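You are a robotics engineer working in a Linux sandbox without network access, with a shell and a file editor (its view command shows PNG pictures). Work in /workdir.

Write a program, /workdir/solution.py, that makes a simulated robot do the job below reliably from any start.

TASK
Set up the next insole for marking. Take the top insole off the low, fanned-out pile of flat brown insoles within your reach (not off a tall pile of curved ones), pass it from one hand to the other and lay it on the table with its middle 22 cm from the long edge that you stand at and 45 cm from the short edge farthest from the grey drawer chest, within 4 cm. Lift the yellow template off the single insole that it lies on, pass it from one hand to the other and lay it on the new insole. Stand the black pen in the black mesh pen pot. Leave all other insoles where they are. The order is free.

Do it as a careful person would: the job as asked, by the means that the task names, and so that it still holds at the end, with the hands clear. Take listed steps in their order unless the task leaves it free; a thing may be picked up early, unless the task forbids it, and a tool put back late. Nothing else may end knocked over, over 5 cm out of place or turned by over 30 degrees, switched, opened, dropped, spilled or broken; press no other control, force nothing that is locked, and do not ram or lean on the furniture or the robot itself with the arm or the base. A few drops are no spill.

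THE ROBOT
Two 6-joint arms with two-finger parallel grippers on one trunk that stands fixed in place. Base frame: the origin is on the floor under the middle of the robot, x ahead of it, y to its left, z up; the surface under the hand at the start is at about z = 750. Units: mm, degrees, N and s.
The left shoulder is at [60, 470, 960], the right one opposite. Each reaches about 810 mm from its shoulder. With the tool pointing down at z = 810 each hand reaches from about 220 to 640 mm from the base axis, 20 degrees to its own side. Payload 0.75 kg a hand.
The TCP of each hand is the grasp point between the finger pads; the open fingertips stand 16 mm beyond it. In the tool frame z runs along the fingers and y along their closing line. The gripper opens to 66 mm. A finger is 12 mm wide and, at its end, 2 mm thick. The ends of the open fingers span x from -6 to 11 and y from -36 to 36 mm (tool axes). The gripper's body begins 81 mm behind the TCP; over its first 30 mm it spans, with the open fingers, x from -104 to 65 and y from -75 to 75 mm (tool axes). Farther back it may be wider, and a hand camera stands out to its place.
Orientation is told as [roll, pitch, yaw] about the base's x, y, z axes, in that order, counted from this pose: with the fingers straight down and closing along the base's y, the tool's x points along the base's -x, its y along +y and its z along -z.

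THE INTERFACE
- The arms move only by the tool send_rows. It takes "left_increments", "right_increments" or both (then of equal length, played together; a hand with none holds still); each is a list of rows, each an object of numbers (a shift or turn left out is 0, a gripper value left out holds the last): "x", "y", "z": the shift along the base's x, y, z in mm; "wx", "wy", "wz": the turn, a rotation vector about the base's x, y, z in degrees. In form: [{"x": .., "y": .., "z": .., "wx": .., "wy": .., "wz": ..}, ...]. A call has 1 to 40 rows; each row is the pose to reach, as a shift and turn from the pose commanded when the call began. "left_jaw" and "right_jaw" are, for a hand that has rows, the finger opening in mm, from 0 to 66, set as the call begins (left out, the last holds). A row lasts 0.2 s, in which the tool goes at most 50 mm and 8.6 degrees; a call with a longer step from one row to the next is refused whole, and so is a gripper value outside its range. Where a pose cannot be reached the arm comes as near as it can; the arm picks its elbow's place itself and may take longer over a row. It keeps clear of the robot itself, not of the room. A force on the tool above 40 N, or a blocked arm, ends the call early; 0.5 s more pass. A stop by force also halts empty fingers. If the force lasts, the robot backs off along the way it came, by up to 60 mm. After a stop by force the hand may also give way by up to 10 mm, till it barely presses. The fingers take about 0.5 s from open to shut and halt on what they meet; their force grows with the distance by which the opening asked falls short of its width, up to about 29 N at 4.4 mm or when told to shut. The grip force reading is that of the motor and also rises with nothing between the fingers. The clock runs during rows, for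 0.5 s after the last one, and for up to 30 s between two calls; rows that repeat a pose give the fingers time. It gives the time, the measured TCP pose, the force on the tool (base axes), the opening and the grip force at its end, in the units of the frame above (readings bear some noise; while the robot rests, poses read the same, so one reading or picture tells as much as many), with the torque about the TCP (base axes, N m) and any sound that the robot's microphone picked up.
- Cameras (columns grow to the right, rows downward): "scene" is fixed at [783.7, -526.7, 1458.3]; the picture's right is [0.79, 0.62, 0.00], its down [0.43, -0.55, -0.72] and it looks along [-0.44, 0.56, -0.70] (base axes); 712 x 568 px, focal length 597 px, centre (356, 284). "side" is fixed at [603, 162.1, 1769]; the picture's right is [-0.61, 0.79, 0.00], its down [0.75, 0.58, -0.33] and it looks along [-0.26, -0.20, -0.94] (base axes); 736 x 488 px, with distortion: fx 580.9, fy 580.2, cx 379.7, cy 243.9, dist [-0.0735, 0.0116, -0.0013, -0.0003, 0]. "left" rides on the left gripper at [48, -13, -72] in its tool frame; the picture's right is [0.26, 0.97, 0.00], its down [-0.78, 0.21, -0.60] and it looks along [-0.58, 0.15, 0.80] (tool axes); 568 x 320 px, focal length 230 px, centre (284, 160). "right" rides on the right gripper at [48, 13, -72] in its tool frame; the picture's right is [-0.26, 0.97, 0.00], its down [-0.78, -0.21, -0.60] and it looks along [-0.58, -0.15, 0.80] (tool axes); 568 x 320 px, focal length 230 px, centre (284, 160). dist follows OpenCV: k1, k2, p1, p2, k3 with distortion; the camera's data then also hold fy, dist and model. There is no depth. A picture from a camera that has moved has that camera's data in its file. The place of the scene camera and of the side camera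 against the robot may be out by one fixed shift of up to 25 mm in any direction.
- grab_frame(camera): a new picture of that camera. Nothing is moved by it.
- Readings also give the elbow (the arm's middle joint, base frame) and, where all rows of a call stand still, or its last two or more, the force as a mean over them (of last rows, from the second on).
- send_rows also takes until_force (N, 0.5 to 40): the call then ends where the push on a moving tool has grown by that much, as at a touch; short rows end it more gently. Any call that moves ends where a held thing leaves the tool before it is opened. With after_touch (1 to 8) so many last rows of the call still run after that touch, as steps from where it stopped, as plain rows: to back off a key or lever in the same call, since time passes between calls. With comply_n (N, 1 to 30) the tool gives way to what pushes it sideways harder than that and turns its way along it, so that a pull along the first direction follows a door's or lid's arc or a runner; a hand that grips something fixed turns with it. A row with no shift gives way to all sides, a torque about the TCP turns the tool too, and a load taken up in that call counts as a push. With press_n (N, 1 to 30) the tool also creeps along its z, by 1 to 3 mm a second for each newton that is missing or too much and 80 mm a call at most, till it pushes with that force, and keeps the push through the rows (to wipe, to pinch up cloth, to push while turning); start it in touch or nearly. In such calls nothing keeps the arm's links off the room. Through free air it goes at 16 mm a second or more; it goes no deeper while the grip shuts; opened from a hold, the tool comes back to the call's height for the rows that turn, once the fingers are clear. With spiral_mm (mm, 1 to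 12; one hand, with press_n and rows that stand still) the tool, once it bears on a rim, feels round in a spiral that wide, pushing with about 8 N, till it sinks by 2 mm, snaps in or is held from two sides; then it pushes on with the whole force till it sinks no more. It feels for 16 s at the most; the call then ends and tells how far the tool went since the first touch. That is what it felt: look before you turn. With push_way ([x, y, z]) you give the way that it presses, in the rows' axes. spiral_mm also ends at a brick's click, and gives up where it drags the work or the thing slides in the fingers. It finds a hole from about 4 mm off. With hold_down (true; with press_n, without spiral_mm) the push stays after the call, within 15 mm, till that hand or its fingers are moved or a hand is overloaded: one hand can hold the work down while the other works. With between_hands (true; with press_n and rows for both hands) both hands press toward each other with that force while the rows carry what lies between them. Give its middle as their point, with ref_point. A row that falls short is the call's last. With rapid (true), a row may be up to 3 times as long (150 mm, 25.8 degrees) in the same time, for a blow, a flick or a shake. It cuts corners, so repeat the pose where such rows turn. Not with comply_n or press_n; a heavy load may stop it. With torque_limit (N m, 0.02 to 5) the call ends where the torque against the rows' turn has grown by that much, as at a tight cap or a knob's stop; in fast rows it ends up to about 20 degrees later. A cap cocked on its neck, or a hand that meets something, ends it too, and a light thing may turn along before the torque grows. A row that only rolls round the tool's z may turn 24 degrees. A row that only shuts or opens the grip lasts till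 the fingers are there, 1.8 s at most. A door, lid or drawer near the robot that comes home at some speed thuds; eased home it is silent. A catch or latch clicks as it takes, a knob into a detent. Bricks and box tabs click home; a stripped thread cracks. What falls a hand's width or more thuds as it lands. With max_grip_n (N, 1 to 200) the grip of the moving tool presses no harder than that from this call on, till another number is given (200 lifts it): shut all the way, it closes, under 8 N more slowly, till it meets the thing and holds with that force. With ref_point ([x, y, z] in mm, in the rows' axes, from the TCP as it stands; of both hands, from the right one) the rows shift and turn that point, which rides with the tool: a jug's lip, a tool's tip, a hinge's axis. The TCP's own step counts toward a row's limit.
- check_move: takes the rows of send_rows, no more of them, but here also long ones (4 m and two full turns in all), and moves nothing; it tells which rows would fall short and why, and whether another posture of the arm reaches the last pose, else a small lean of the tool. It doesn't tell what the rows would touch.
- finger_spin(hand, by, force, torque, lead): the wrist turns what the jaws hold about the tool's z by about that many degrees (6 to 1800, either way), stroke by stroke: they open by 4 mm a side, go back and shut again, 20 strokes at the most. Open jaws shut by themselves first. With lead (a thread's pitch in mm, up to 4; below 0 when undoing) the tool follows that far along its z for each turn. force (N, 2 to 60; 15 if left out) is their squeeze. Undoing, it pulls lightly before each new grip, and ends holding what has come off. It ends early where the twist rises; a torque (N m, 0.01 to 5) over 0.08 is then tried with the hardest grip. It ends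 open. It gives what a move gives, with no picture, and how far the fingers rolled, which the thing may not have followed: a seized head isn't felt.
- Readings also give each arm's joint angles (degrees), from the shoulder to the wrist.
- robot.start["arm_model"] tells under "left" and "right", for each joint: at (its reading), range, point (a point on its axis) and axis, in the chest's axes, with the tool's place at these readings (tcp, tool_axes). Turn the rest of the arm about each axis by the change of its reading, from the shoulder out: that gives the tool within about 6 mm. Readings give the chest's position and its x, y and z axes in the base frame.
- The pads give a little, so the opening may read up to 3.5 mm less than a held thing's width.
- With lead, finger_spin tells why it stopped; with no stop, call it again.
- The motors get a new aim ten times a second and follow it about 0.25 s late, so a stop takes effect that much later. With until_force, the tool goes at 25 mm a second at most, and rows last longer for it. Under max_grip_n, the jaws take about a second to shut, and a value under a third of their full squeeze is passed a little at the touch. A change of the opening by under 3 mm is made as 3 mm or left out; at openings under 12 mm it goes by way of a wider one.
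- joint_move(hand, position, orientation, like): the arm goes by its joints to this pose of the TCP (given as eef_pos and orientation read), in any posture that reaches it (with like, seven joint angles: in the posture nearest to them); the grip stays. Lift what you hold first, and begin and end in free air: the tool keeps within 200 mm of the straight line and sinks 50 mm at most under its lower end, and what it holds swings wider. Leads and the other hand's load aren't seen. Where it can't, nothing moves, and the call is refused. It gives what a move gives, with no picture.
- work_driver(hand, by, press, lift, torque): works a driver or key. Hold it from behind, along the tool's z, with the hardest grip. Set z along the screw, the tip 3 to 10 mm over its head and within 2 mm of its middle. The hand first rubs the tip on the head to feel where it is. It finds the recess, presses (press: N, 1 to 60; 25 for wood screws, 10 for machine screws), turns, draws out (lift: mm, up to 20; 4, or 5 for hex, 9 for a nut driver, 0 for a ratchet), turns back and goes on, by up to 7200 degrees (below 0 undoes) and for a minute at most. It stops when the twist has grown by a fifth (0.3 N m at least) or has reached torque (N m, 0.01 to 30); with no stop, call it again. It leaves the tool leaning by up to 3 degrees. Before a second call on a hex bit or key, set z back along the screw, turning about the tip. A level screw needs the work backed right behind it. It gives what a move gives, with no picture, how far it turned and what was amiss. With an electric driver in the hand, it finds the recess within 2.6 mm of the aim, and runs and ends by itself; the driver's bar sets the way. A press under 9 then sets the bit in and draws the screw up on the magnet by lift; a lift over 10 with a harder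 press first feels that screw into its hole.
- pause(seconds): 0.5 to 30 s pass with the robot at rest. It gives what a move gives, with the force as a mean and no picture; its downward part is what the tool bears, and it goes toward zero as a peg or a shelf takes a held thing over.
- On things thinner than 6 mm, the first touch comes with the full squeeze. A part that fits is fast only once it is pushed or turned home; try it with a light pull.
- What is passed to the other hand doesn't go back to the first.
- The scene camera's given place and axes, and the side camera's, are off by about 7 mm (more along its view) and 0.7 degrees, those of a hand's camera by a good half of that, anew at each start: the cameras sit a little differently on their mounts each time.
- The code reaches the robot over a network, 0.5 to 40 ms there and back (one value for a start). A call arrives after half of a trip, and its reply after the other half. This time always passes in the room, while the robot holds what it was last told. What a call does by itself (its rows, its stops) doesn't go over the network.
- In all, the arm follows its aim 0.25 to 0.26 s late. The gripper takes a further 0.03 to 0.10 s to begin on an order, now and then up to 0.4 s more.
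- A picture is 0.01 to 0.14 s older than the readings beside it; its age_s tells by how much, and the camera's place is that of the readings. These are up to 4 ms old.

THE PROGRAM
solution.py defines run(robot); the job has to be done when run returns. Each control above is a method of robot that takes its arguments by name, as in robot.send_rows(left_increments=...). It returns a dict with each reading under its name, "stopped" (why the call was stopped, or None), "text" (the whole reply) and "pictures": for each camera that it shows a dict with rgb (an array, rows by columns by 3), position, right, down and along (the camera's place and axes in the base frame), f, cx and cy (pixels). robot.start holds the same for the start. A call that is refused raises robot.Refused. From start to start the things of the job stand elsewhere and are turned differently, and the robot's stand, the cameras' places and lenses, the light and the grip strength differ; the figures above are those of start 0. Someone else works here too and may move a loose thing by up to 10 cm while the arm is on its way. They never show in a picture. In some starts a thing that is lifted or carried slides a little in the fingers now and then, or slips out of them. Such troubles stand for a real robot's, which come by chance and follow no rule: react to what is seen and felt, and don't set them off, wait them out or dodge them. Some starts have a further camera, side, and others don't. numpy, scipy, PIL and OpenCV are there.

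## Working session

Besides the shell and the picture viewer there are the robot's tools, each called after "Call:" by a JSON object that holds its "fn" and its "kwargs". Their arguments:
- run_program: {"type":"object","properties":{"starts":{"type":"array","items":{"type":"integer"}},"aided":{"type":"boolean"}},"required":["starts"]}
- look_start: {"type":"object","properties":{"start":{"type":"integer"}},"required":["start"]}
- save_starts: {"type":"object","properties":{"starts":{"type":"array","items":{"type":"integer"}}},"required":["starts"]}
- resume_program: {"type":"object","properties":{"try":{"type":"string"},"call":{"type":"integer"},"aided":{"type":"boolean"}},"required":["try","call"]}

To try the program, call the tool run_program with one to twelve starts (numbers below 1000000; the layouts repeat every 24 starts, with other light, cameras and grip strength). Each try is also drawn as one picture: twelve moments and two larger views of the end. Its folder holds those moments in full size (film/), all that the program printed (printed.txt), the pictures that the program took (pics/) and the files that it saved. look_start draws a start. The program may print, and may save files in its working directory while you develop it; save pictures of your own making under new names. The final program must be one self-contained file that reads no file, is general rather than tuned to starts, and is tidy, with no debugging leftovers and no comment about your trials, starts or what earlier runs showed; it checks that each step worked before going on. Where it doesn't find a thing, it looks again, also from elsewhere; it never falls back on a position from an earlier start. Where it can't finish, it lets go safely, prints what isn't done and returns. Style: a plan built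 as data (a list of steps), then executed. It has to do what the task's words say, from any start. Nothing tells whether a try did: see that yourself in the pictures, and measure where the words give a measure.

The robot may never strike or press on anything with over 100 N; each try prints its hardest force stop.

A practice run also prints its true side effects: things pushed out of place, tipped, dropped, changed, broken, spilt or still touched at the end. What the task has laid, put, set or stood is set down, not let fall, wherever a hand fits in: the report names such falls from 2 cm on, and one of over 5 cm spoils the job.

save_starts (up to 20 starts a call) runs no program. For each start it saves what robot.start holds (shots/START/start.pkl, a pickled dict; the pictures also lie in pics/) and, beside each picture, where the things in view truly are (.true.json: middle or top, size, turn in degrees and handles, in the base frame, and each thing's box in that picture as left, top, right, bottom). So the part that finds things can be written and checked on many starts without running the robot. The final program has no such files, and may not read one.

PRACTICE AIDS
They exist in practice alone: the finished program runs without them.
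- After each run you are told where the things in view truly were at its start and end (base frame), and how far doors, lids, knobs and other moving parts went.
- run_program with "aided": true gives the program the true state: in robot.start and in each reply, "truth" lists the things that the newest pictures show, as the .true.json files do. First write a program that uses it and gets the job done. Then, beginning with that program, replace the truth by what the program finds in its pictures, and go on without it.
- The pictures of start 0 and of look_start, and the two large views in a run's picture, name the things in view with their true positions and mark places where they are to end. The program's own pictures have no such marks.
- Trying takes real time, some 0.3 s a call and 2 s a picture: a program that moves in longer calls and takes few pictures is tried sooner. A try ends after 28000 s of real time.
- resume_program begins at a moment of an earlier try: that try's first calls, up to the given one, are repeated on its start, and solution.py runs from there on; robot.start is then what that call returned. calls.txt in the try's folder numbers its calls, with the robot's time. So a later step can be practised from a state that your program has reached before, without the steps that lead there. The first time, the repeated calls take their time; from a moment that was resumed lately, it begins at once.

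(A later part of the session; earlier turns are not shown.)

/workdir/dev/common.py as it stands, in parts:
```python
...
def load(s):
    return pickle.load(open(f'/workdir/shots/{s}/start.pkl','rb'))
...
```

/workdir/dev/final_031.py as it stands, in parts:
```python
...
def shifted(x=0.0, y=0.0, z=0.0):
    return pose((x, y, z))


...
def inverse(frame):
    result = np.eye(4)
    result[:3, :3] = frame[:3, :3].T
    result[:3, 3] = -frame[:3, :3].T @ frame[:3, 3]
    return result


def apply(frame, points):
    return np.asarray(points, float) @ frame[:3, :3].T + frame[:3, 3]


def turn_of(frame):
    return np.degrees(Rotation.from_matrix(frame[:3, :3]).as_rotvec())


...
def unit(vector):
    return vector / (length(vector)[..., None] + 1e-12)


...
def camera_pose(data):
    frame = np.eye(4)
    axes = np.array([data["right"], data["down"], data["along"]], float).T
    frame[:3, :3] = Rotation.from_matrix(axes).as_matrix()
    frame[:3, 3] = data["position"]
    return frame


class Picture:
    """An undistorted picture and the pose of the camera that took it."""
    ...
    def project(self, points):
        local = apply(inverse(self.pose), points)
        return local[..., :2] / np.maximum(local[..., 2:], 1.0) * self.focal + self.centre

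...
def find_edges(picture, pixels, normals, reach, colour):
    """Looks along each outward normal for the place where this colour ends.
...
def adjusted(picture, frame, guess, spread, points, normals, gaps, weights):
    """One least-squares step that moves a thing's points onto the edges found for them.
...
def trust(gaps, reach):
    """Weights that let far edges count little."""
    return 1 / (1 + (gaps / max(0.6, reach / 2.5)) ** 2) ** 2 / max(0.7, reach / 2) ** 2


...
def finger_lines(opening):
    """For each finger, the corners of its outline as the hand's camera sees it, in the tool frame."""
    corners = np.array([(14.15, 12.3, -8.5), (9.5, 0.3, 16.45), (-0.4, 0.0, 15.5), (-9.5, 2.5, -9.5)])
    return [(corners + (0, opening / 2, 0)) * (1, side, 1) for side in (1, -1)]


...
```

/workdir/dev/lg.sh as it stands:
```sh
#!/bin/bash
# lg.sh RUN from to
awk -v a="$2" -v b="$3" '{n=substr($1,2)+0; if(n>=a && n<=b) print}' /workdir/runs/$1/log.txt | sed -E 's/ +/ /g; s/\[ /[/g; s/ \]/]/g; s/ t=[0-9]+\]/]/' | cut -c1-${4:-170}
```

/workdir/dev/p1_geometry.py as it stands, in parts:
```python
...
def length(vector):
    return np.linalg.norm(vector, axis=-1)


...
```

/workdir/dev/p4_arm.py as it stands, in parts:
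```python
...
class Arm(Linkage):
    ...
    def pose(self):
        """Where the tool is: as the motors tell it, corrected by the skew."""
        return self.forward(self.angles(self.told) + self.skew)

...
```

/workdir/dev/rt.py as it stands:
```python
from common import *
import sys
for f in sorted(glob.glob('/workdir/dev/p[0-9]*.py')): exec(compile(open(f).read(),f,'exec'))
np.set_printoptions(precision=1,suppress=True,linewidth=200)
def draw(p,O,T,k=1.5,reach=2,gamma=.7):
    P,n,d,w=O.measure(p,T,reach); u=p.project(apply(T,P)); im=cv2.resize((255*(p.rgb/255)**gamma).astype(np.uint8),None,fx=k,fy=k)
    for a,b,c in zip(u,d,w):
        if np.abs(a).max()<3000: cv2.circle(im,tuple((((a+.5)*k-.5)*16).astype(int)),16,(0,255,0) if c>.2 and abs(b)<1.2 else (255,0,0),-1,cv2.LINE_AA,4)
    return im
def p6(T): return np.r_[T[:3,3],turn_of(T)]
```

```bash
cd /workdir/dev && cp final_031.py ../solution.py; ./lg.sh 032_start1222 55 185 175 | grep -v " r jaw" | awk '!/fit ins/ || /q=0\.[6-9]/' | cut -c1-175 | head -190
```

```text
[55] l move 185 -> [320.8 400.1 1000. -0. -0. -15.] err [2.8 -0.5 10.5 -0.4 -1.5 0.2] F [14.3, -4.0, 3.2] op 66.0
[58] l move 127 -> [269.5 312. 936. 0. -0. 0.] err [-1.5 2. -2. 0.4 0.7 0.1] F [2.5, -0.3, 7.5] op 66.0
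[59] fit corner pic 59 [291.5 392.5 754.5 -0.7 1.1 -0.4] d [16.5 0.5 4.5 -0.7 1.1 -0.4] q=0.54
[59] fit corner pic 59 [247.4 394.9 749.7 -0.1 0.7 -0.5] d [-7.6 0.9 -0.3 -0.1 0.7 -0.5] q=0.95
[59] fit corner pic 59 [246.3 392.6 755.9 0.4 1.6 -0.1] d [11.3 13.6 5.9 0.3 1.6 -9.1] q=0.96
[59] trim [0. 0. 0. -0.4 -1.6 0.] left [-4.4 -0.2 3. -0.1 -0.4 0.4] skew [0.2 -0.6 1.1 -0.5 -1.6 0.]
[59] found table's corner [250.7 392.7 752.9 0.1 0.4 -0.6] cal 0.50
[60] trim [0. 0. 0. -0.1 -0.4 1.7] left [2.7 1.1 0.1 0. -0.5 0.] skew [0.1 -0.6 1.1 -0.4 -1.6 1.6]
[60] goal [477. -53. 750. 0. 0. 1.1]
[60] == check_insole
[60] == find left insole
[61] l move 121 -> [320.8 400.1 1000. -0. -0. -15.] err [-2.8 -2.8 -3.3 -0.6 0.5 -0.] F [-11.7, 2.8, -7.8] op 66.0
[64] l move 147 -> [333.5 256.9 956. -0. -0. 0.] err [-3.7 3.8 -0.2 1.1 -0.1 -0.1] F [-11.7, 10.0, -2.5] op 66.0
[65] fit ins pic 65 [404.9 255. 801.9 -0.3 1. 0.6] d [-19.1 -1.9 11.9 -0.3 1. 0.6] q=0.98
[65] fit ins pic 65 [404.8 255. 801.9 -0.2 0.9 0.6] d [-10. -0.8 11.9 -0.2 0.9 0.6] q=0.98
[65] fit ins pic 65 [404.6 255. 802.1 -0.1 1. 0.6] d [9.7 -0.8 -7.9 -0.1 1. 0.6] q=0.98
[65] fit ins pic 65 [405. 254.9 801.6 -0.3 0.9 0.6] d [-33.8 3.2 31.6 -0.3 0.9 0.6] q=0.98
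[65] trim [0. 0. 0. 0.3 -1. -0.] left [-2. -0.9 -0.4 0.2 -0.4 -0.] skew [0.3 -0.7 1.3 -0.9 -2. 1.9]
[65] found insole [406.9 255.8 802.3 -0.2 0.4 0.7] cal 0.50
[65] == take insole
[66] l move 90 -> [363.3 248. 873.1 7.3 5.5 1.] err [-1.5 -1.6 -1.8 -0.1 0.2 0.2] F [-13.1, 9.0, 2.9] op 66.0
[67] fit ins pic 67 [406.8 254.3 801.4 -0.6 0.2 0.7] d [-0.1 -1.6 -1. -0.5 -0.2 0.1] q=0.95
[67] rel [-51.2 -5.9 54.4 7.9 5.4 0.4]
[68] l move 27 -> [362.9 246.6 844. 6.8 5.3 1.] err [2.5 0.2 2.9 0.1 -0.1 0.2] F [3.3, -3.4, 5.8] op 66.0
[69] fit ins pic 69 [406.3 254.6 801.6 -0.9 0.1 0.7] d [-0.4 0.3 0.3 -0.3 -0.1 -0.] q=0.94
[69] rel [-46.5 -5.2 29.9 7.9 5. 0.5]
[70] l move 13 -> [365.9 247.5 834.2 6.9 5.2 1.2] err [0.6 -1.4 -2.2 -0. 0.1 -0.1] F [3.3, -1.4, 6.0] op 66.0
[71] fit ins pic 71 [405.9 261.4 802.2 -0.9 0.1 0.8] d [-0.4 6.8 0.6 0. -0. 0.1] q=0.87
[71] rel [-45.4 -12.9 14.2 7.8 5.1 0.3]
[72] l move 9 -> [372.4 253.8 832.2 6.9 5.3 1.1] err [-2. -1.2 -1. 0.1 0.1 0.1] F [-0.6, -0.2, 5.1] op 66.0
[73] fit ins pic 73 [405.7 261.6 801.7 -0.9 -0.1 0.7] d [-0.2 0.2 -0.5 -0. -0.2 -0.1] q=0.94
[73] rel [-41.2 -6.7 14. 8. 5.4 0.5]
[74] l move 2 -> [371.5 254. 831.2 7. 5.4 1.2] err [-0.4 -0.2 -0.4 0.1 0.1 -0.] F [-2.1, 1.1, 5.1] op 66.0
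[75] fit ins pic 75 [405.8 261.6 801.7 -0.9 -0.1 0.6] d [0.1 -0. -0. 0.1 -0. -0.1] q=0.95
[75] rel [-40.9 -5.6 13.6 8. 5.5 0.6]
[76] l move 4 -> [371. 253.9 827.1 7.1 5.4 1.2] err [1.1 -0.4 1.1 -0.2 -0.2 0.] F [2.9, -1.8, 5.2] op 66.0
[77] fit ins pic 77 [405.8 261.7 801.7 -0.8 -0.1 0.6] d [-0. 0. 0. 0.1 0. -0.] q=0.93
[77] rel [-39.6 -6. 11.2 7.7 5.2 0.6]
[78] l move 4 -> [374.8 257.1 828.4 6.9 5.2 1.2] err [-0.6 0.6 -1.2 0.1 0.1 0.] F [1.4, -2.1, 5.2] op 66.0
[79] fit ins pic 79 [406. 261.7 801.7 -0.8 -0.2 0.5] d [0.2 0. -0. -0. -0.1 -0.1] q=0.94
[79] rel [-37.6 -1.5 10.5 7.8 5.4 0.6]
[80] l move 1 -> [373.6 257.1 827.5 7. 5.3 1.1] err [-0.3 0.4 -0.6 0. 0.1 -0.1] F [3.4, -2.1, 3.9] op 66.0
[81] fit ins pic 81 [405.9 261.6 801.7 -0.9 -0.2 0.5] d [-0.1 -0.1 0. -0.1 0. -0.] q=0.94
[81] rel [-38.3 -1.9 10. 7.9 5.4 0.5]
[82] l move 3 -> [373.6 257.7 824. 7. 5.3 1.] err [-0.1 0. 1.9 -0. -0. -0.] F [2.5, -1.3, 6.4] op 66.0
[87] touch_down 11.8 False [374.4 255. 815.4 6.4 5. 0.9] steps 1.1/6 5.1/6 7.5/8 9.2/8 11.8/8 11.8/-5
[88] truth ins(410,257,795 y0 t6) tem(315,125,759 y-5 t3) pen(546,-234,816 y-5 t55) pot(538,-237,799 y-44 t0)
[88] rel [-31.2 -2.9 -4.1 5.8 4.7 -0.]
[89] l jaw 0 -> 0.0 25.7 moved [0.5 -0.6 1.4 -0.1 -0.3 0.1]
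[89] TROUBLE the left hand has not got the insole alone
[89] == recover
[92] l jaw None -> 0.0 25.8 moved [0.8 -0.2 0.7 -0.1 -0.1 0.]
[93] l jaw 66 -> 65.6 0.1 moved [0.3 -0. -0.1 -0.1 -0.1 -0.1]
[94] l move 50 -> [380.2 249.2 867.2 6.1 4.5 0.8] err [-1.6 -0.7 -1.3 0.4 0.3 0.2] F [-1.1, 2.0, -9.7] op 65.6
[95] l move 60 -> [378.6 248.5 925.9 6.5 4.9 1.] err [1.9 -1.1 0.1 -0. -0.1 -0.1] F [-0.3, 1.4, -10.1] op 65.6
[96] l move 180 -> [320.8 400.1 1000. -0. -0. -15.] err [2.5 -2.8 10.2 -0.8 -0.5 0.4] F [14.2, -5.0, 2.6] op 65.6
[96] == find_goal
[96] goal [477. -53. 750. 0. 0. 1.1]
[96] == check_insole
[96] == find left insole
[97] l move 145 -> [309.5 259. 970.2 0. -0. 0.9] err [-3. 2.3 -11.2 0.9 1. -0.3] F [-10.8, 10.4, -3.2] op 65.6
[98] truth ins(414,284,796 y-8 t0) tem(315,125,759 y-5 t3) pen(546,-234,816 y-5 t55) pot(538,-237,799 y-44 t0)
[99] l move 145 -> [320.8 400.1 1000. -0. -0. -15.] err [2.6 0.8 6.7 -1. -0.1 0.2] F [1.2, -0.8, -9.7] op 65.6
[102] l move 143 -> [351.5 270.1 956. 0. -0. 12.] err [-4.1 -0.5 -8.1 1.1 0.7 -0.4] F [-11.8, 9.9, -2.2] op 65.6
[103] fit ins pic 103 [393.7 276.9 830.7 2.7 6.2 -5.6] d [-9.1 -2.8 20.7 3. 6.1 0.4] q=0.66
[104] l move 67 -> [303.7 285.5 996.7 -0. -0. -5.4] err [4.1 -0.7 5.5 -1. -0.8 0.3] F [11.5, -8.5, 1.8] op 65.6
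[105] fit ins pic 105 [390.5 282.9 847.5 1.8 11.4 -4.8] d [-3.2 6. 16.7 -0.5 5.2 1.] q=0.68
[106] l move 14 -> [300.3 290.3 1013.5 -0. -0. -4.6] err [0.3 0.2 -1.1 -0. 0.1 0.] F [1.2, 1.3, -10.2] op 65.6
[107] fit ins pic 107 [391.1 283.8 847.2 2.5 11.3 -5.5] d [0.5 0.9 -0.3 0.6 -0.1 -0.8] q=0.68
[108] l move 137 -> [237.5 216.5 916. -0. -0. -55.] err [-1.7 2.7 -0.6 0.5 0.7 0.3] F [0.4, -1.1, 7.1] op 65.6
[110] l move 133 -> [328. 315.2 916. -0. -0. -30.] err [-4.6 -0.6 -0.7 0.2 0.2 -0.3] F [-12.4, 5.5, -0.2] op 65.6
[112] l move 73 -> [306.8 285.3 980.2 -0. -0. -1.] err [2.8 -1. 0.8 0.3 -1. -0.1] F [0.9, 0.4, -10.2] op 65.6
[114] l move 15 -> [302.8 282.5 994.8 -0. -0. -2.5] err [-0.1 0.4 0.8 0.3 0. 0.4] F [0.5, -0.4, -9.0] op 65.6
[116] l move 190 -> [368.3 443. 916. -0. -0. -5.] err [-1.4 -1.9 -1.9 -0.6 0.5 0.3] F [-5.2, -0.3, 3.4] op 65.6
[118] l move 78 -> [337. 371. 930.4 -0. -0. -23.8] err [2.5 0.1 3. -0.1 -0.6 -0.] F [7.0, -1.3, -6.3] op 65.6
[119] fit ins pic 119 [410.5 293.7 811.8 -1. 4.2 -8.2] d [7.8 0.3 1.8 -0.8 4.2 -2.3] q=0.82
[119] fit ins pic 119 [413.8 291.6 802.8 1.2 1.2 -7.9] d [-12.9 6.2 12.8 1.2 1.1 -1.9] q=0.88
[119] trim [0. 0. 0. -1.3 -1.1 0.] left [-1.5 1.7 -0.8 -0.8 -0.6 -0.] skew [0.2 -1. 1.6 -0.6 -2.7 1.7]
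[119] found insole [415.3 289.9 803.7 0.7 0.7 -7.9] cal 0.53
[119] == take insole
[120] l move 106 -> [371.3 287.5 874.5 8.6 5.1 -7.5] err [-7. 3. -7.2 0.6 1.1 -0.3] F [-13.4, 9.7, 0.3] op 65.6
[121] fit ins pic 121 [411.6 283.8 803.5 -0.5 0.4 -7.1] d [-3.7 -6.1 -0.1 -1.3 -0.2 0.8] q=0.89
[121] rel [-54.4 3. 48.6 9.2 6.4 -0.7]
[122] l move 23 -> [367.2 282.1 846.3 7.3 4.9 -6.8] err [1.2 -0.2 -0. 0.1 0.2 -0.1] F [2.6, -1.1, 5.5] op 65.6
[123] fit ins pic 123 [410.3 283.7 804. -1.6 0.4 -6.8] d [-1.4 -0.1 0.5 -1.1 0.1 0.3] q=0.91
[123] rel [-47.3 -5.2 26.6 8.7 5.2 -0.1]
[124] l move 10 -> [368.6 282.2 836.8 7.4 5.1 -7.] err [0.3 -1. 0.2 -0.1 0.1 0.] F [3.4, -1.2, 6.6] op 65.6
[125] fit ins pic 125 [409.9 284.2 803.6 -1.4 0.2 -6.9] d [-0.3 0.5 -0.4 0.2 -0.2 -0.] q=0.93
[125] rel [-46.1 -5.9 17.9 8.4 5.3 -0.1]
[126] l move 8 -> [369.2 281.6 829.3 7.4 5. -7.] err [0. -0.9 0.7 -0.1 0.1 0.] F [2.6, -3.1, 5.9] op 65.6
[127] fit ins pic 127 [409.8 284. 803.6 -1.4 0.1 -6.8] d [-0.1 -0.2 -0.1 -0.1 -0.1 0.] q=0.92
[127] rel [-45.5 -6.3 10.9 8.4 5.5 -0.1]
[128] l move 4 -> [372. 284.3 830.1 7.3 5.1 -7.] err [-1.4 -0.9 -0.6 -0. 0.1 0.2] F [-3.2, 0.5, 2.1] op 65.6
[129] fit ins pic 129 [410. 284.1 803.7 -1.5 0.2 -6.9] d [0.2 0.1 0.1 -0. 0. -0.] q=0.90
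[129] rel [-44.8 -3.6 10.6 8.5 5.6 0.1]
[130] l move 1 -> [371.6 284.5 829.8 7.4 5.2 -6.8] err [-0.7 -0.2 -0.7 0.1 0.1 0.] F [0.7, -1.3, 3.1] op 65.6
[131] fit ins pic 131 [410.1 284.1 803.4 -1.6 0.1 -6.9] d [0. 0. -0.3 -0.2 -0. -0.] q=0.90
[131] rel [-44.7 -2.8 10.4 8.7 5.7 0.1]
[132] l move 3 -> [371.1 284.4 826.3 7.4 5.3 -6.8] err [0.2 -0.1 0.6 -0.1 -0.1 0.] F [1.7, -1.7, 5.2] op 65.6
[137] touch_down 12.1 False [373.9 283.1 817.5 7.1 4.8 -7.] steps 2.5/5 4.9/6 8.3/6 11.0/6 12.1/6 12.1/-8
[138] fit ins pic 138 [409.5 284.4 803.4 -1.6 -0.1 -6.9] d [-0.5 0.3 0. -0. -0.2 -0.] q=0.88
[138] rel [-41. -3.3 -1.1 8.4 5.3 0.1]
[139] l jaw 0 -> 0.0 25.4 moved [0.5 -0.7 0.5 -0.1 -0.1 -0.]
[139] TROUBLE the left hand has not got the insole alone
[139] == recover
[142] l jaw None -> 0.0 25.6 moved [0.8 -0.9 1.3 -0.1 -0.3 0.]
[143] l jaw 66 -> 66.0 0.1 moved [-0.4 -0.3 -0. -0.2 0.1 0.]
[144] l move 50 -> [378.5 275.6 869. 6.7 4.5 -6.9] err [-0.9 2.5 0.5 0.4 -0.3 0.2] F [-0.5, 1.0, -10.3] op 66.0
[145] l move 60 -> [377.6 278.1 929.5 7.1 4.2 -6.7] err [2.8 -2.4 -0.9 -0.1 -0. -0.2] F [3.2, -1.4, -7.5] op 66.0
[146] l move 155 -> [320.8 400.1 1000. -0. -0. -15.] err [0.6 -1.9 7.4 -0.8 -0.4 0.2] F [14.0, -5.8, 3.6] op 66.0
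[146] == find_goal
[146] goal [477. -53. 750. 0. 0. 1.1]
[146] == check_insole
[146] == find left insole
[147] l move 110 -> [319.7 295.4 969.4 -0. -0. -6.9] err [-0.8 3.8 -6.9 0.9 0.8 -0.3] F [-11.2, 8.4, -2.8] op 66.0
[148] truth ins(419,306,796 y-20 t1) tem(315,125,759 y-5 t3) pen(546,-234,816 y-5 t55) pot(538,-237,799 y-44 t0)
[148] fit ins pic 148 [418.8 307.3 801.2 0.7 -0.5 -19.3] d [-5.5 -4. 11.2 0.6 -0.6 -1.3] q=0.93
[148] fit ins pic 148 [418.9 307.3 801.1 0.7 -0.6 -19.3] d [-1.5 -12. 31.1 0.6 -0.7 -1.3] q=0.93
[148] trim [0. 0. 0. -0.6 0.7 -0.] left [1. 0.9 0.4 -0.4 0.5 0.] skew [0.1 -0.9 1.6 -0.3 -2.6 1.5]
[148] found insole [417.9 306.4 800.8 0.5 -0.4 -19.3] cal 0.53
[148] == take insole
[149] l move 108 -> [373.2 313.3 870.9 8.8 3.3 -18.9] err [-3. 2.1 -2.3 -0.3 0.3 0.6] F [-14.4, 7.0, 1.6] op 66.0
[150] fit ins pic 150 [416.1 306.7 802. -0.3 -0.5 -19.4] d [-1.7 0.3 1.2 -0.8 0.1 -0.1] q=0.92
[150] rel [-51.3 -5.1 51.7 7.8 5.4 1.]
[151] l move 25 -> [371.7 314.5 844. 8. 3.2 -19.] err [1.2 -0.8 0.8 0.1 -0.1 -0.2] F [3.4, -2.7, 7.1] op 66.0
[152] fit ins pic 152 [414.6 307.1 802.9 -1.4 -0. -19.1] d [-1.5 0.4 0.9 -1. 0.6 0.3] q=0.92
[152] rel [-47.2 -5.7 26.9 8.8 4.7 -0.1]
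[153] l move 10 -> [372.9 314.1 835.3 8. 3.2 -19.2] err [0.1 -0.4 0.2 -0. 0. -0.1] F [3.6, -1.7, 5.9] op 66.0
[154] fit ins pic 154 [414.6 307.3 802.9 -1.8 0. -19.] d [-0. 0.2 0. -0.3 0.1 0.1] q=0.92
[154] rel [-46.4 -5.8 17.3 9.1 4.7 -0.2]
[155] l move 7 -> [373.6 313.7 828.3 8. 3.1 -19.3] err [-0.4 -0.7 0.6 0. 0. -0.] F [2.9, -1.3, 6.5] op 66.0
[156] fit ins pic 156 [414.3 307.2 803. -1.9 -0. -19.] d [-0.3 -0.1 0.1 -0.1 -0. 0.] q=0.89
[156] rel [-45.9 -5.8 10.9 9.2 4.8 -0.3]
[157] l move 3 -> [375.5 316.2 829.3 8. 3.2 -19.3] err [-1.4 -1.2 -0.6 0. 0. 0.2] F [2.4, -2.1, 5.8] op 66.0
[158] fit ins pic 158 [414.1 307.5 803.1 -2.1 -0. -19.1] d [-0.2 0.3 0. -0.2 0. -0.1] q=0.89
[158] rel [-45.6 -4. 10.6 9.4 4.8 -0.1]
[159] l move 2 -> [375.2 316.5 829. 8.1 3.1 -19.2] err [-1.4 -0.4 -1.1 0.1 0.1 0.] F [2.4, -2.3, 5.4] op 66.0
[160] fit ins pic 160 [414.1 307.5 803.1 -2.3 -0. -19.1] d [-0. 0. 0. -0.3 0.1 -0.] q=0.90
[160] rel [-46.4 -3. 10. 9.7 5. -0.]
[161] l move 3 -> [374.1 316.4 825.3 8.1 3.3 -19.2] err [0.1 0.1 0.5 -0.1 -0.1 -0.1] F [1.7, -1.3, 7.1] op 66.0
[166] touch_down 12.6 False [374.1 315.8 815.9 7.9 3.3 -19.2] steps 2.6/7 6.0/7 8.4/7 11.7/7 12.5/5 12.6/-6
[167] fit ins pic 167 [413.6 307.3 802.7 -2.1 -0.1 -19.1] d [-0.5 -0.2 -0.3 0.3 -0.1 -0.] q=0.88
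[167] rel [-45.3 -2.7 -1.8 9.3 4.9 -0.2]
[168] l jaw 0 -> 0.0 25.0 moved [-0.3 -0.9 0.5 -0. -0.2 -0.1]
[168] TROUBLE the left hand has not got the insole alone
[168] == recover
[171] l jaw None -> 0.0 25.3 moved [0.4 -0.5 1. -0. -0.1 0.]
[172] l jaw 66 -> 66.0 0.1 moved [0. -0.7 0. -0.2 0.1 0.]
[173] l move 50 -> [376.2 306.5 867.2 7.8 3. -19.4] err [1.2 0.9 0. 0.2 -0.2 -0.1] F [1.3, 0.3, -9.9] op 66.0
[174] l move 60 -> [377.4 307.4 927.2 8. 2.8 -19.5] err [-1.6 -1.3 -1.9 0.1 0.1 0.] F [-1.7, 1.3, -10.3] op 66.0
[175] l move 132 -> [320.8 400.1 1000. -0. -0. -15.] err [4.7 -0.2 5.3 -0.6 -0.6 0.2] F [13.7, -4.6, 3.7] op 66.0
[175] == find_goal
[175] goal [477. -53. 750. 0. 0. 1.1]
[175] == check_insole
[175] == find left insole
[176] l move 73 -> [328.1 336.9 968.7 -0. -0. -19.1] err [-0.9 0.8 -4.2 0.3 1. -0.1] F [-12.4, 6.9, -2.5] op 66.0
[177] truth ins(426,321,791 y-35 t22) tem(315,125,759 y-5 t3) pen(546,-234,816 y-5 t55) pot(538,-237,799 y-44 t0)
[178] l move 65 -> [357.1 374.5 919.3 -0. -0. -28.9] err [-0.3 -0.4 0.3 -0.4 -0. 0.2] F [2.9, -1.3, 8.2] op 66.0
[180] l move 92 -> [320.8 400.1 1000. -0. -0. -15.] err [-1.5 -1.7 1.5 0.1 -0.9 -0.6] F [0.2, -1.3, -9.6] op 66.0
[183] l move 145 -> [353.5 264.9 956. -0. -0. 0.] err [-1.2 4.6 -4.3 0.8 1. 0.1] F [-12.6, 8.7, -2.5] op 66.0
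[185] l move 52 -> [302.3 284.3 948. -0. -0. -12.3] err [1.3 -2.5 5.7 -0.7 -0.7 0.7] F [14.0, -9.6, 2.5] op 66.0
```

```bash
cd /workdir/dev && ./lg.sh 032_start1222 44 59 150 | grep -v "fit \|jaw"; ls /workdir/runs/032_start1222/pics | grep left.png | head -12 | tr '\n' ' '; echo; grep -h "cal " /workdir/runs/0{29,30}_*/log.txt | grep -E "found (insole|pen )" | awk '{print $4, $NF}' | sort | uniq -c | sort -k2,2 -k3,3n | head -40; cat mix.py | head -40
```

```text
[44] truth ins(410,261,796 y0 t0) tem(315,125,759 y-5 t3) pen(546,-234,816 y-5 t55) pot(538,-237,799 y-44 t0)
[44] trim [0. 0. 0. -0.8 -0.6 0.] left [-1.1 1.2 0.1 -0.6 -0.4 -0.2] skew [-0.1 -0.4 0.7 0.3 -1.1 3.2]
[44] found pen pot [539.4 -238.2 752.4 0.6 0.4 0.2] cal 1.00
[45] pen_in_pot pic 45 0.55
[45] pen placed True
[45] == find_goal
[46] r move 241 -> [320.8 -400.1 1000. 0. -0. 15.] err [-1.5 0.5 12.2 -1.3 1.2 -0.] F [12.7, 4.1, 3.7] op 45.2
[47] l move 286 -> [399.4 130.6 960. -0. -0. -45.] err [-0.4 2. -10.8 0.6 0.8 -0.2] F [-16.6, 15.9, -5.3] op 66.0
[49] l move 136 -> [510.3 210. 960. -0. -0. -30.] err [0.6 -0. -0.3 0.4 0.2 -0.2] F [-24.1, 12.4, -7.2] op 66.0
[51] l move 263 -> [300. 54.3 960. -0. -0. -60.] err [0.5 1.3 0.2 -0.5 0.1 0.3] F [-11.0, 19.8, -4.7] op 66.0
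[53] l move 355 -> [494.7 353.5 960. -0. -0. -15.] err [-0.4 -2.1 1.4 0.4 -0. -0.3] F [-19.6, 4.7, -4.9] op 66.0
[54] == find left table's corner
[55] l move 185 -> [320.8 400.1 1000. -0. -0. -15.] err [2.8 -0.5 10.5 -0.4 -1.5 0.2] F [14.3, -4.0, 3.2] op 66.0
[58] l move 127 -> [269.5 312. 936. 0. -0. 0.] err [-1.5 2. -2. 0.4 0.7 0.1] F [2.5, -0.3, 7.5] op 66.0
[59] trim [0. 0. 0. -0.4 -1.6 0.] left [-4.4 -0.2 3. -0.1 -0.4 0.4] skew [0.2 -0.6 1.1 -0.5 -1.6 0.]
[59] found table's corner [250.7 392.7 752.9 0.1 0.4 -0.6] cal 0.50
000_left.png 060_left.png 063_left.png 065_left.png 068_left.png 073_left.png 079_left.png 082_left.png 084_left.png 086_left.png 088_left.png 091_left.png 
      1 insole 0.88
      1 insole 0.90
      2 insole 0.92
      3 insole 0.93
      2 insole 0.95
      7 insole 0.97
      6 insole 0.98
     31 insole 1.00
      4 pen 0.95
     12 pen 0.97
      8 pen 0.98
     72 pen 1.00
from rt import *
ims=[]
for a in sys.argv[1:]:
    run,n=a.split(':'); F,M,PICS=pickle.load(open(glob.glob(f'/workdir/runs/{run}')[0]+'/fits.pkl','rb')); n=int(n)
    fs=[f for f in F if f[1]==n]
    if fs:
        name,num,raw,P,us,g,T,q,pts=max(fs,key=lambda f:f[7]); p=Picture(raw); p.pose=P; p.usable=us
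        O={'ins':INSOLE,'tpl':TEMPLATE}.get(name) or globals()[name.upper()]
        if name=='ins': O=O.scaled(np.ptp(pts,axis=0)/np.ptp(O.points,axis=0))
        im=draw(p,O,T,1.15 if p.rgb.shape[0]==320 else .8)
        e=cv2.resize(us,im.shape[1::-1]); im[cv2.Canny(e*255,50,100)>0]=(0,0,255)
        if p.rgb.shape[0]==320: im=im[::-1,::-1]
    else:
        im=PICS[n]['rgb']
        im=cv2.resize(im[::-1,::-1],None,fx=1.15,fy=1.15) if im.shape[0]==320 else cv2.resize(im,None,fx=368/im.shape[0],fy=368/im.shape[0],interpolation=cv2.INTER_AREA)
    ims.append(label(np.ascontiguousarray(im),a))
save('z.png',sheet(ims,3 if len(ims)>4 else 2))
```

```bash
cd /workdir/dev && cat > cal1.py <<'EOF'
import sys, pickle, numpy as np, cv2, importlib.util
spec = importlib.util.spec_from_file_location("S", "/workdir/dev/final_031.py"); S = importlib.util.module_from_spec(spec); sys.modules["S"]=S; spec.loader.exec_module(S)
F, M, P = pickle.load(open('/workdir/runs/032_start1222/fits.pkl','rb'))
nums = [n for n,p in P.items() if p['cam']=='left'][:8]
print(nums)
ims=[]
for n in nums[:6]:
    im = np.ascontiguousarray(P[n]['rgb']).copy()
    cv2.putText(im,str(n),(5,20),0,0.7,(255,0,0),2); ims.append(im)
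g=np.vstack([np.hstack(ims[i:i+2]) for i in (0,2,4)])
cv2.imwrite('/workdir/view/z.png', g[...,::-1])
EOF
python3 cal1.py
```

```text
[48, 50, 52, 54, 59, 65, 67, 69]
```

View /workdir/view/z.png

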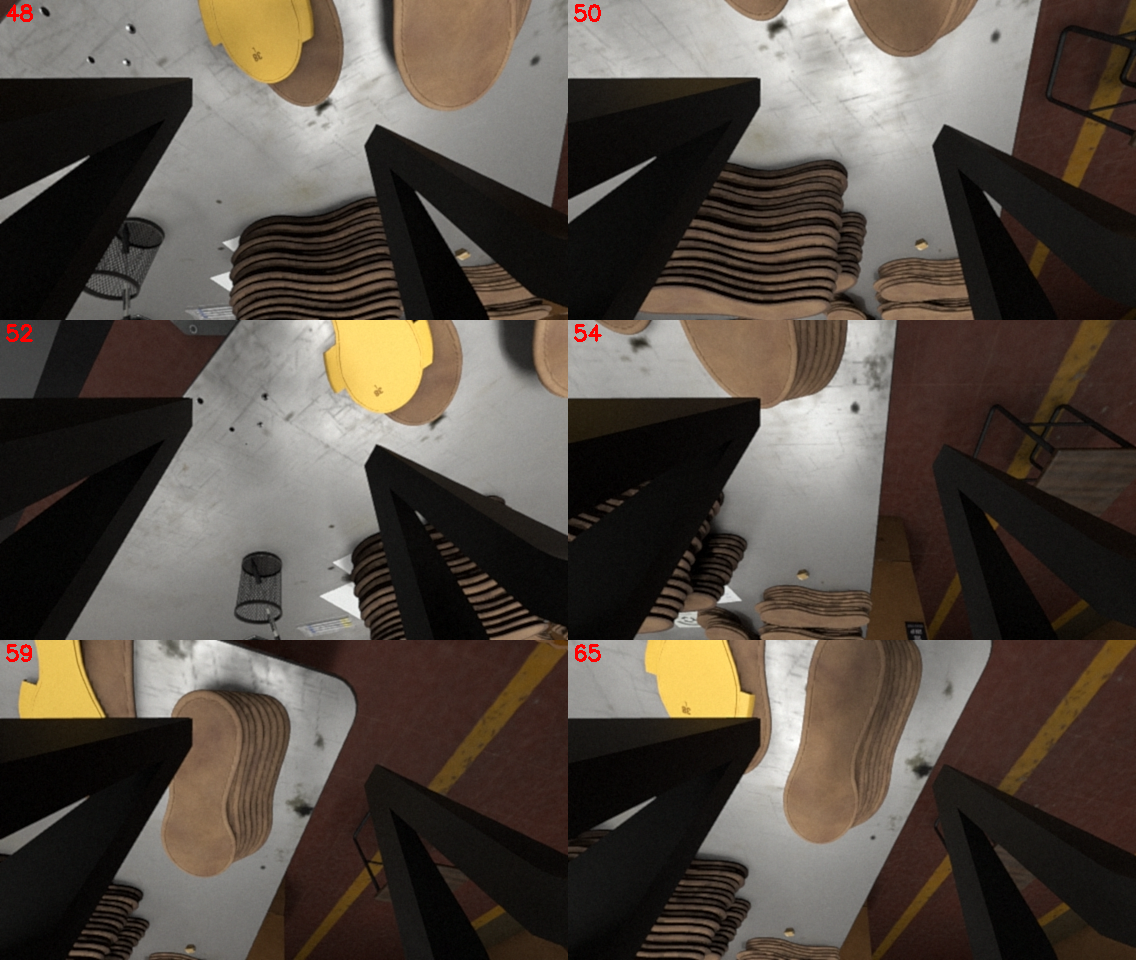

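```bash
cd /workdir/dev && cat > cal2.py <<'EOF'
import sys, pickle, json, glob, numpy as np, cv2, importlib.util
spec = importlib.util.spec_from_file_location("S", "/workdir/dev/final_031.py"); S = importlib.util.module_from_spec(spec); sys.modules["S"]=S; spec.loader.exec_module(S)
from S import *
np.set_printoptions(precision=2, suppress=True, linewidth=200)
F, M, P = pickle.load(open('/workdir/runs/032_start1222/fits.pkl','rb'))
print(json.load(open('/workdir/runs/032_start1222/pics/000_left.json')))
print({k:v for k,v in P[52].items() if k!='rgb'})
M0 = camera_pose(dict(position=[48,-13,-72], right=[0.26,0.97,0], down=[-0.78,0.21,-0.6], along=[-0.58,0.15,0.8]))
def fit(pic, told, x, y, z=0, spread=(4,4,4,.25,.25,.25), reaches=(20,14,8,4,3,2,2), op=66):
    points, tangents = [], []
    for side, corners in zip((-1, 1), finger_lines(op)):
        for start, end in zip(corners, corners[1:]):
            points += [start + (end - start) * share for share in np.linspace(0.1, 0.9, 10)]
            tangents += [side * unit(end - start)] * 10
    points = np.array(points); frame = told @ shifted(x,y,z)
    for reach in reaches:
        pixels = pic.project(apply(frame, points))
        along = unit(pic.project(apply(frame, points + tangents)) - pixels)
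        normals = np.c_[along[:, 1], -along[:, 0]]
        gaps, clarity = find_edges(pic, pixels, normals, reach, black)
        frame = adjusted(pic, frame, told, spread, points, normals, gaps, clarity * trust(gaps, 2 * reach))
    return frame, np.mean((clarity > 0.3) & (np.abs(gaps) < 1)), gaps, clarity
if __name__ == '__main__':
    pic = Picture(P[52]); told = pic.pose @ inverse(M0)
    im = cv2.resize(np.ascontiguousarray(P[52]['rgb']), None, fx=2, fy=2)
    def dr(T, col):
        for c in finger_lines(66): cv2.polylines(im, [(pic.project(apply(T, c))*2).round().astype(np.int32)], False, col, 1)
    dr(told, (255,0,0))
    for x,y in ((0,0),(6,6),(6,-6),(-6,6),(-6,-6),(12,0),(-12,0),(0,12),(0,-12)):
        T,s,g,c = fit(pic,told,x,y); d = inverse(told)@T; print((x,y), '%.2f'%s, d[:3,3], turn_of(d))
        if (x,y)==(0,0): dr(T,(0,255,0)); print(g); print(c)
    for sp in (0.5,1,2):
        T,s,g,c = fit(pic,told,0,0,spread=(6,6,6,sp,sp,sp)); d = inverse(told)@T; print(sp, '%.2f'%s, d[:3,3], turn_of(d))
    cv2.imwrite('/workdir/view/z.png', im[...,::-1])
EOF
python3 cal2.py
```

```text
{'position': [294.1, 78.1, 1105.7], 'right': [-0.2545, 0.9669, 0.0133], 'down': [0.7822, 0.1977, 0.5909], 'along': [0.5688, 0.1608, -0.8067], 'f': 229.8, 'cx': 284.0, 'cy': 160.0, 'age_s': 0.04}
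{'position': array([ 265.6,   91.3, 1032.7]), 'right': array([ 0.71,  0.71, -0.01]), 'down': array([ 0.57, -0.56,  0.6 ]), 'along': array([ 0.42, -0.43, -0.8 ]), 'f': 229.8, 'cx': 284.0, 'cy': 160.0, 'age_s': 0.023, 'num': 52, 'cam': 'left'}
(0, 0) 0.45 [ 5.06  1.58 -2.64] [-0.03 -0.    0.  ]
[ 0.64  0.81  0.72  0.64  0.51  0.16  0.26  0.32  0.07 -0.11 -1.03 -1.01 -1.04 -0.95 -0.73 -0.73 -0.7  -0.8  -0.7  -0.64  0.79  0.64  0.94  0.92  0.67  0.57  0.59  0.79  0.54  0.49 -1.   -2.   -1.35
 -1.   -1.5  -1.   -2.    2.   -1.44 -2.   -1.21 -2.   -1.5  -1.95 -1.   -1.63 -1.   -1.   -1.   -1.   -2.   -1.   -1.32 -2.   -1.   -2.   -1.   -1.   -1.   -2.  ]
[1. 1. 1. 1. 1. 1. 1. 1. 1. 1. 1. 1. 1. 1. 1. 1. 1. 1. 1. 1. 1. 1. 1. 1. 1. 1. 1. 1. 1. 1. 0. 0. 0. 0. 0. 0. 0. 0. 0. 0. 0. 0. 0. 0. 0. 0. 0. 0. 0. 0. 0. 0. 0. 0. 0. 0. 0. 0. 0. 0.]
(6, 6) 0.48 [ 5.07  1.61 -2.69] [-0.03 -0.    0.  ]
(6, -6) 0.30 [ 6.35 -4.35 -3.58] [ 0.08 -0.01 -0.12]
(-6, 6) 0.50 [ 5.07  1.61 -2.7 ] [-0.03 -0.    0.  ]
(-6, -6) 0.32 [ 4.35 -5.4  -2.66] [ 0.05  0.01 -0.02]
(12, 0) 0.58 [ 7.   -0.8  -7.12] [-0.06 -0.01  0.09]
(-12, 0) 0.50 [ 5.05  1.62 -2.7 ] [-0.03 -0.    0.  ]
(0, 12) 0.48 [ 5.04  1.63 -2.67] [-0.03 -0.    0.  ]
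(0, -12) 0.25 [ 5.25 -4.85 -3.97] [ 0.07  0.01 -0.08]
0.5 0.92 [  8.37  -2.89 -11.54] [ 0.18 -0.04 -0.26]
1 0.92 [  8.38  -2.87 -11.56] [ 0.28 -0.11 -0.25]
2 0.92 [  8.39  -2.84 -11.57] [ 0.35 -0.23 -0.22]
```

View /workdir/view/z.png

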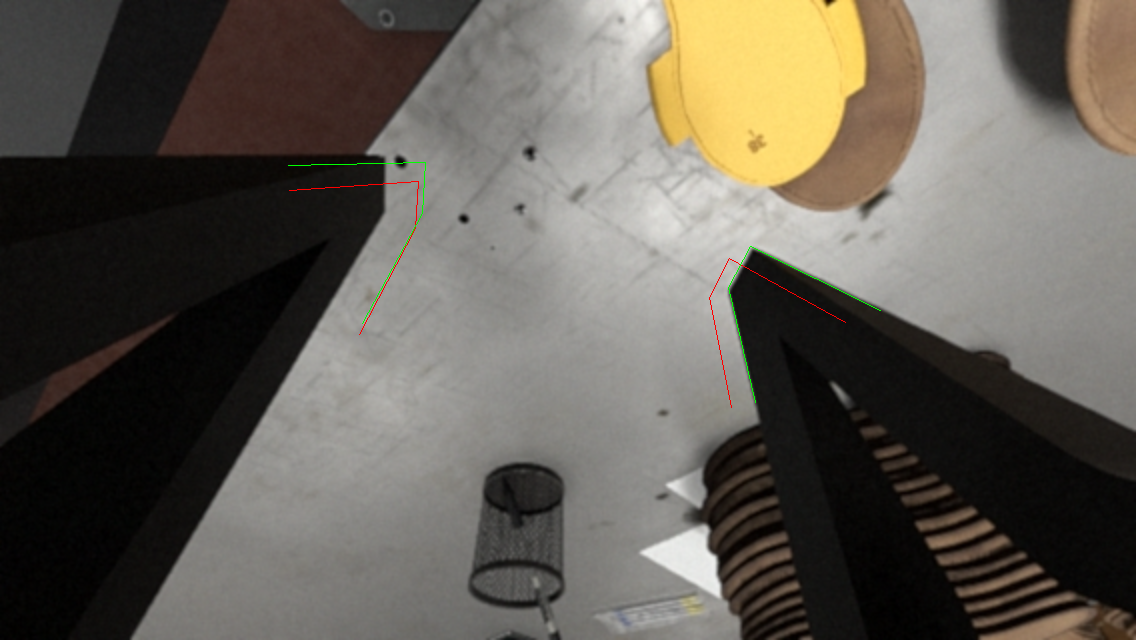

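```bash
cd /workdir/dev && cat > cal3.py <<'EOF'
from cal2 import *
import time, itertools
MR = camera_pose(dict(position=[48,13,-72], right=[-0.26,0.97,0], down=[-0.78,-0.21,-0.6], along=[-0.58,-0.15,0.8]))
def multi(pic, told, starts, spread, reaches, stop=2):
    best=(None,0)
    for s in starts:
        T,q,_,_ = fit(pic, told, *s, spread=spread, reaches=reaches)
        if q>best[1]: best=(T,q)
        if best[1]>=stop: break
    return best
def starts(M, lat, dep):
    return [tuple(np.array([x,y,0])+d*M[:3,2]) for d in dep for x,y in lat]
LAT=((0,0),(6,6),(6,-6),(-6,6),(-6,-6))
data=[]
for r in sorted(glob.glob('/workdir/runs/029_*')+glob.glob('/workdir/runs/030_*')+glob.glob('/workdir/runs/032_*')+glob.glob('/workdir/runs/020_*')):
    F,Mv,P = pickle.load(open(r+'/fits.pkl','rb'))
    for cam,M in (('left',M0),('right',MR)):
        best=None
        for n in [n for n,p in P.items() if p['cam']==cam][:3]:
            pic=Picture(P[n]); told=pic.pose@inverse(M)
            T,q=multi(pic,told,starts(M,LAT,(0,-10,10)),(6,6,6,.25,.25,.25),(20,14,8,4,3,2,2),0.99)
            if best is None or q>best[0]: best=(q,T,pic,told,n)
        q,T,pic,told,n=best; d=inverse(told)@T
        data.append((r.split('/')[-1],cam,M,pic,T,q,M[:3,:3].T@d[:3,3]))
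pickle.dump([(a,b,M,(pic.rgb,pic.pose,pic.focal,pic.centre),T,q,d) for a,b,M,pic,T,q,d in data],open('cal.pkl','wb'))
D=np.array([d[-1] for d in data]); Q=np.array([d[-2] for d in data])
print(len(D),'offset in camera axes: mean',D.mean(0),'sd',D.std(0),'min',D.min(0),'max',D.max(0)); print('q min',np.sort(Q)[:8])
rng=np.random.default_rng(0)
for name,st,sp,re in (('old',lambda M:starts(M,LAT,(0,)),4,(20,14,8,4,3,2,2)),
                      ('wide',lambda M:starts(M,LAT,(0,)),6,(30,20,14,8,4,3,2,2)),
                      ('depth',lambda M:starts(M,LAT,(0,-12,12)),6,(20,14,8,4,3,2,2)),
                      ('both',lambda M:starts(M,LAT,(0,-12,12)),6,(30,20,14,8,4,3,2,2))):
    out=[]
    for sd in (1,1.5,2):
        rng=np.random.default_rng(1); bad=0; n=0; t=time.process_time(); err=[]
        for a,b,M,pic,T,q,_ in data:
            if q<0.85: continue
            for k in range(3):
                off=M[:3,:3]@(rng.normal(size=3)*D.std(0)*sd); told=T@shifted(*off)
                U,s=multi(pic,told,st(M),(sp,sp,sp,.25,.25,.25),re,0.95); n+=1
                e=length(U[:3,3]-T[:3,3]); bad+= s<0.8 or e>1.5
        out.append('%d/%d %.2fs'%(bad,n,(time.process_time()-t)/n))
    print(name,out)
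EOF
python3 cal3.py
```

```text
{'position': [294.1, 78.1, 1105.7], 'right': [-0.2545, 0.9669, 0.0133], 'down': [0.7822, 0.1977, 0.5909], 'along': [0.5688, 0.1608, -0.8067], 'f': 229.8, 'cx': 284.0, 'cy': 160.0, 'age_s': 0.04}
{'position': array([ 265.6,   91.3, 1032.7]), 'right': array([ 0.71,  0.71, -0.01]), 'down': array([ 0.57, -0.56,  0.6 ]), 'along': array([ 0.42, -0.43, -0.8 ]), 'f': 229.8, 'cx': 284.0, 'cy': 160.0, 'age_s': 0.023, 'num': 52, 'cam': 'left'}
74 offset in camera axes: mean [-0.77  0.56  1.7 ] sd [2.38 2.07 4.67] min [ -6.81  -3.58 -14.53] max [ 5.17  5.83 11.16]
q min [0.82 0.83 0.85 0.85 0.87 0.87 0.88 0.88]
old ['2/216 0.02s', '17/216 0.02s', '40/216 0.02s']
wide ['0/216 0.02s', '1/216 0.02s', '10/216 0.03s']
depth ['0/216 0.04s', '1/216 0.04s', '6/216 0.05s']
both ['0/216 0.05s', '1/216 0.05s', '7/216 0.06s']
```

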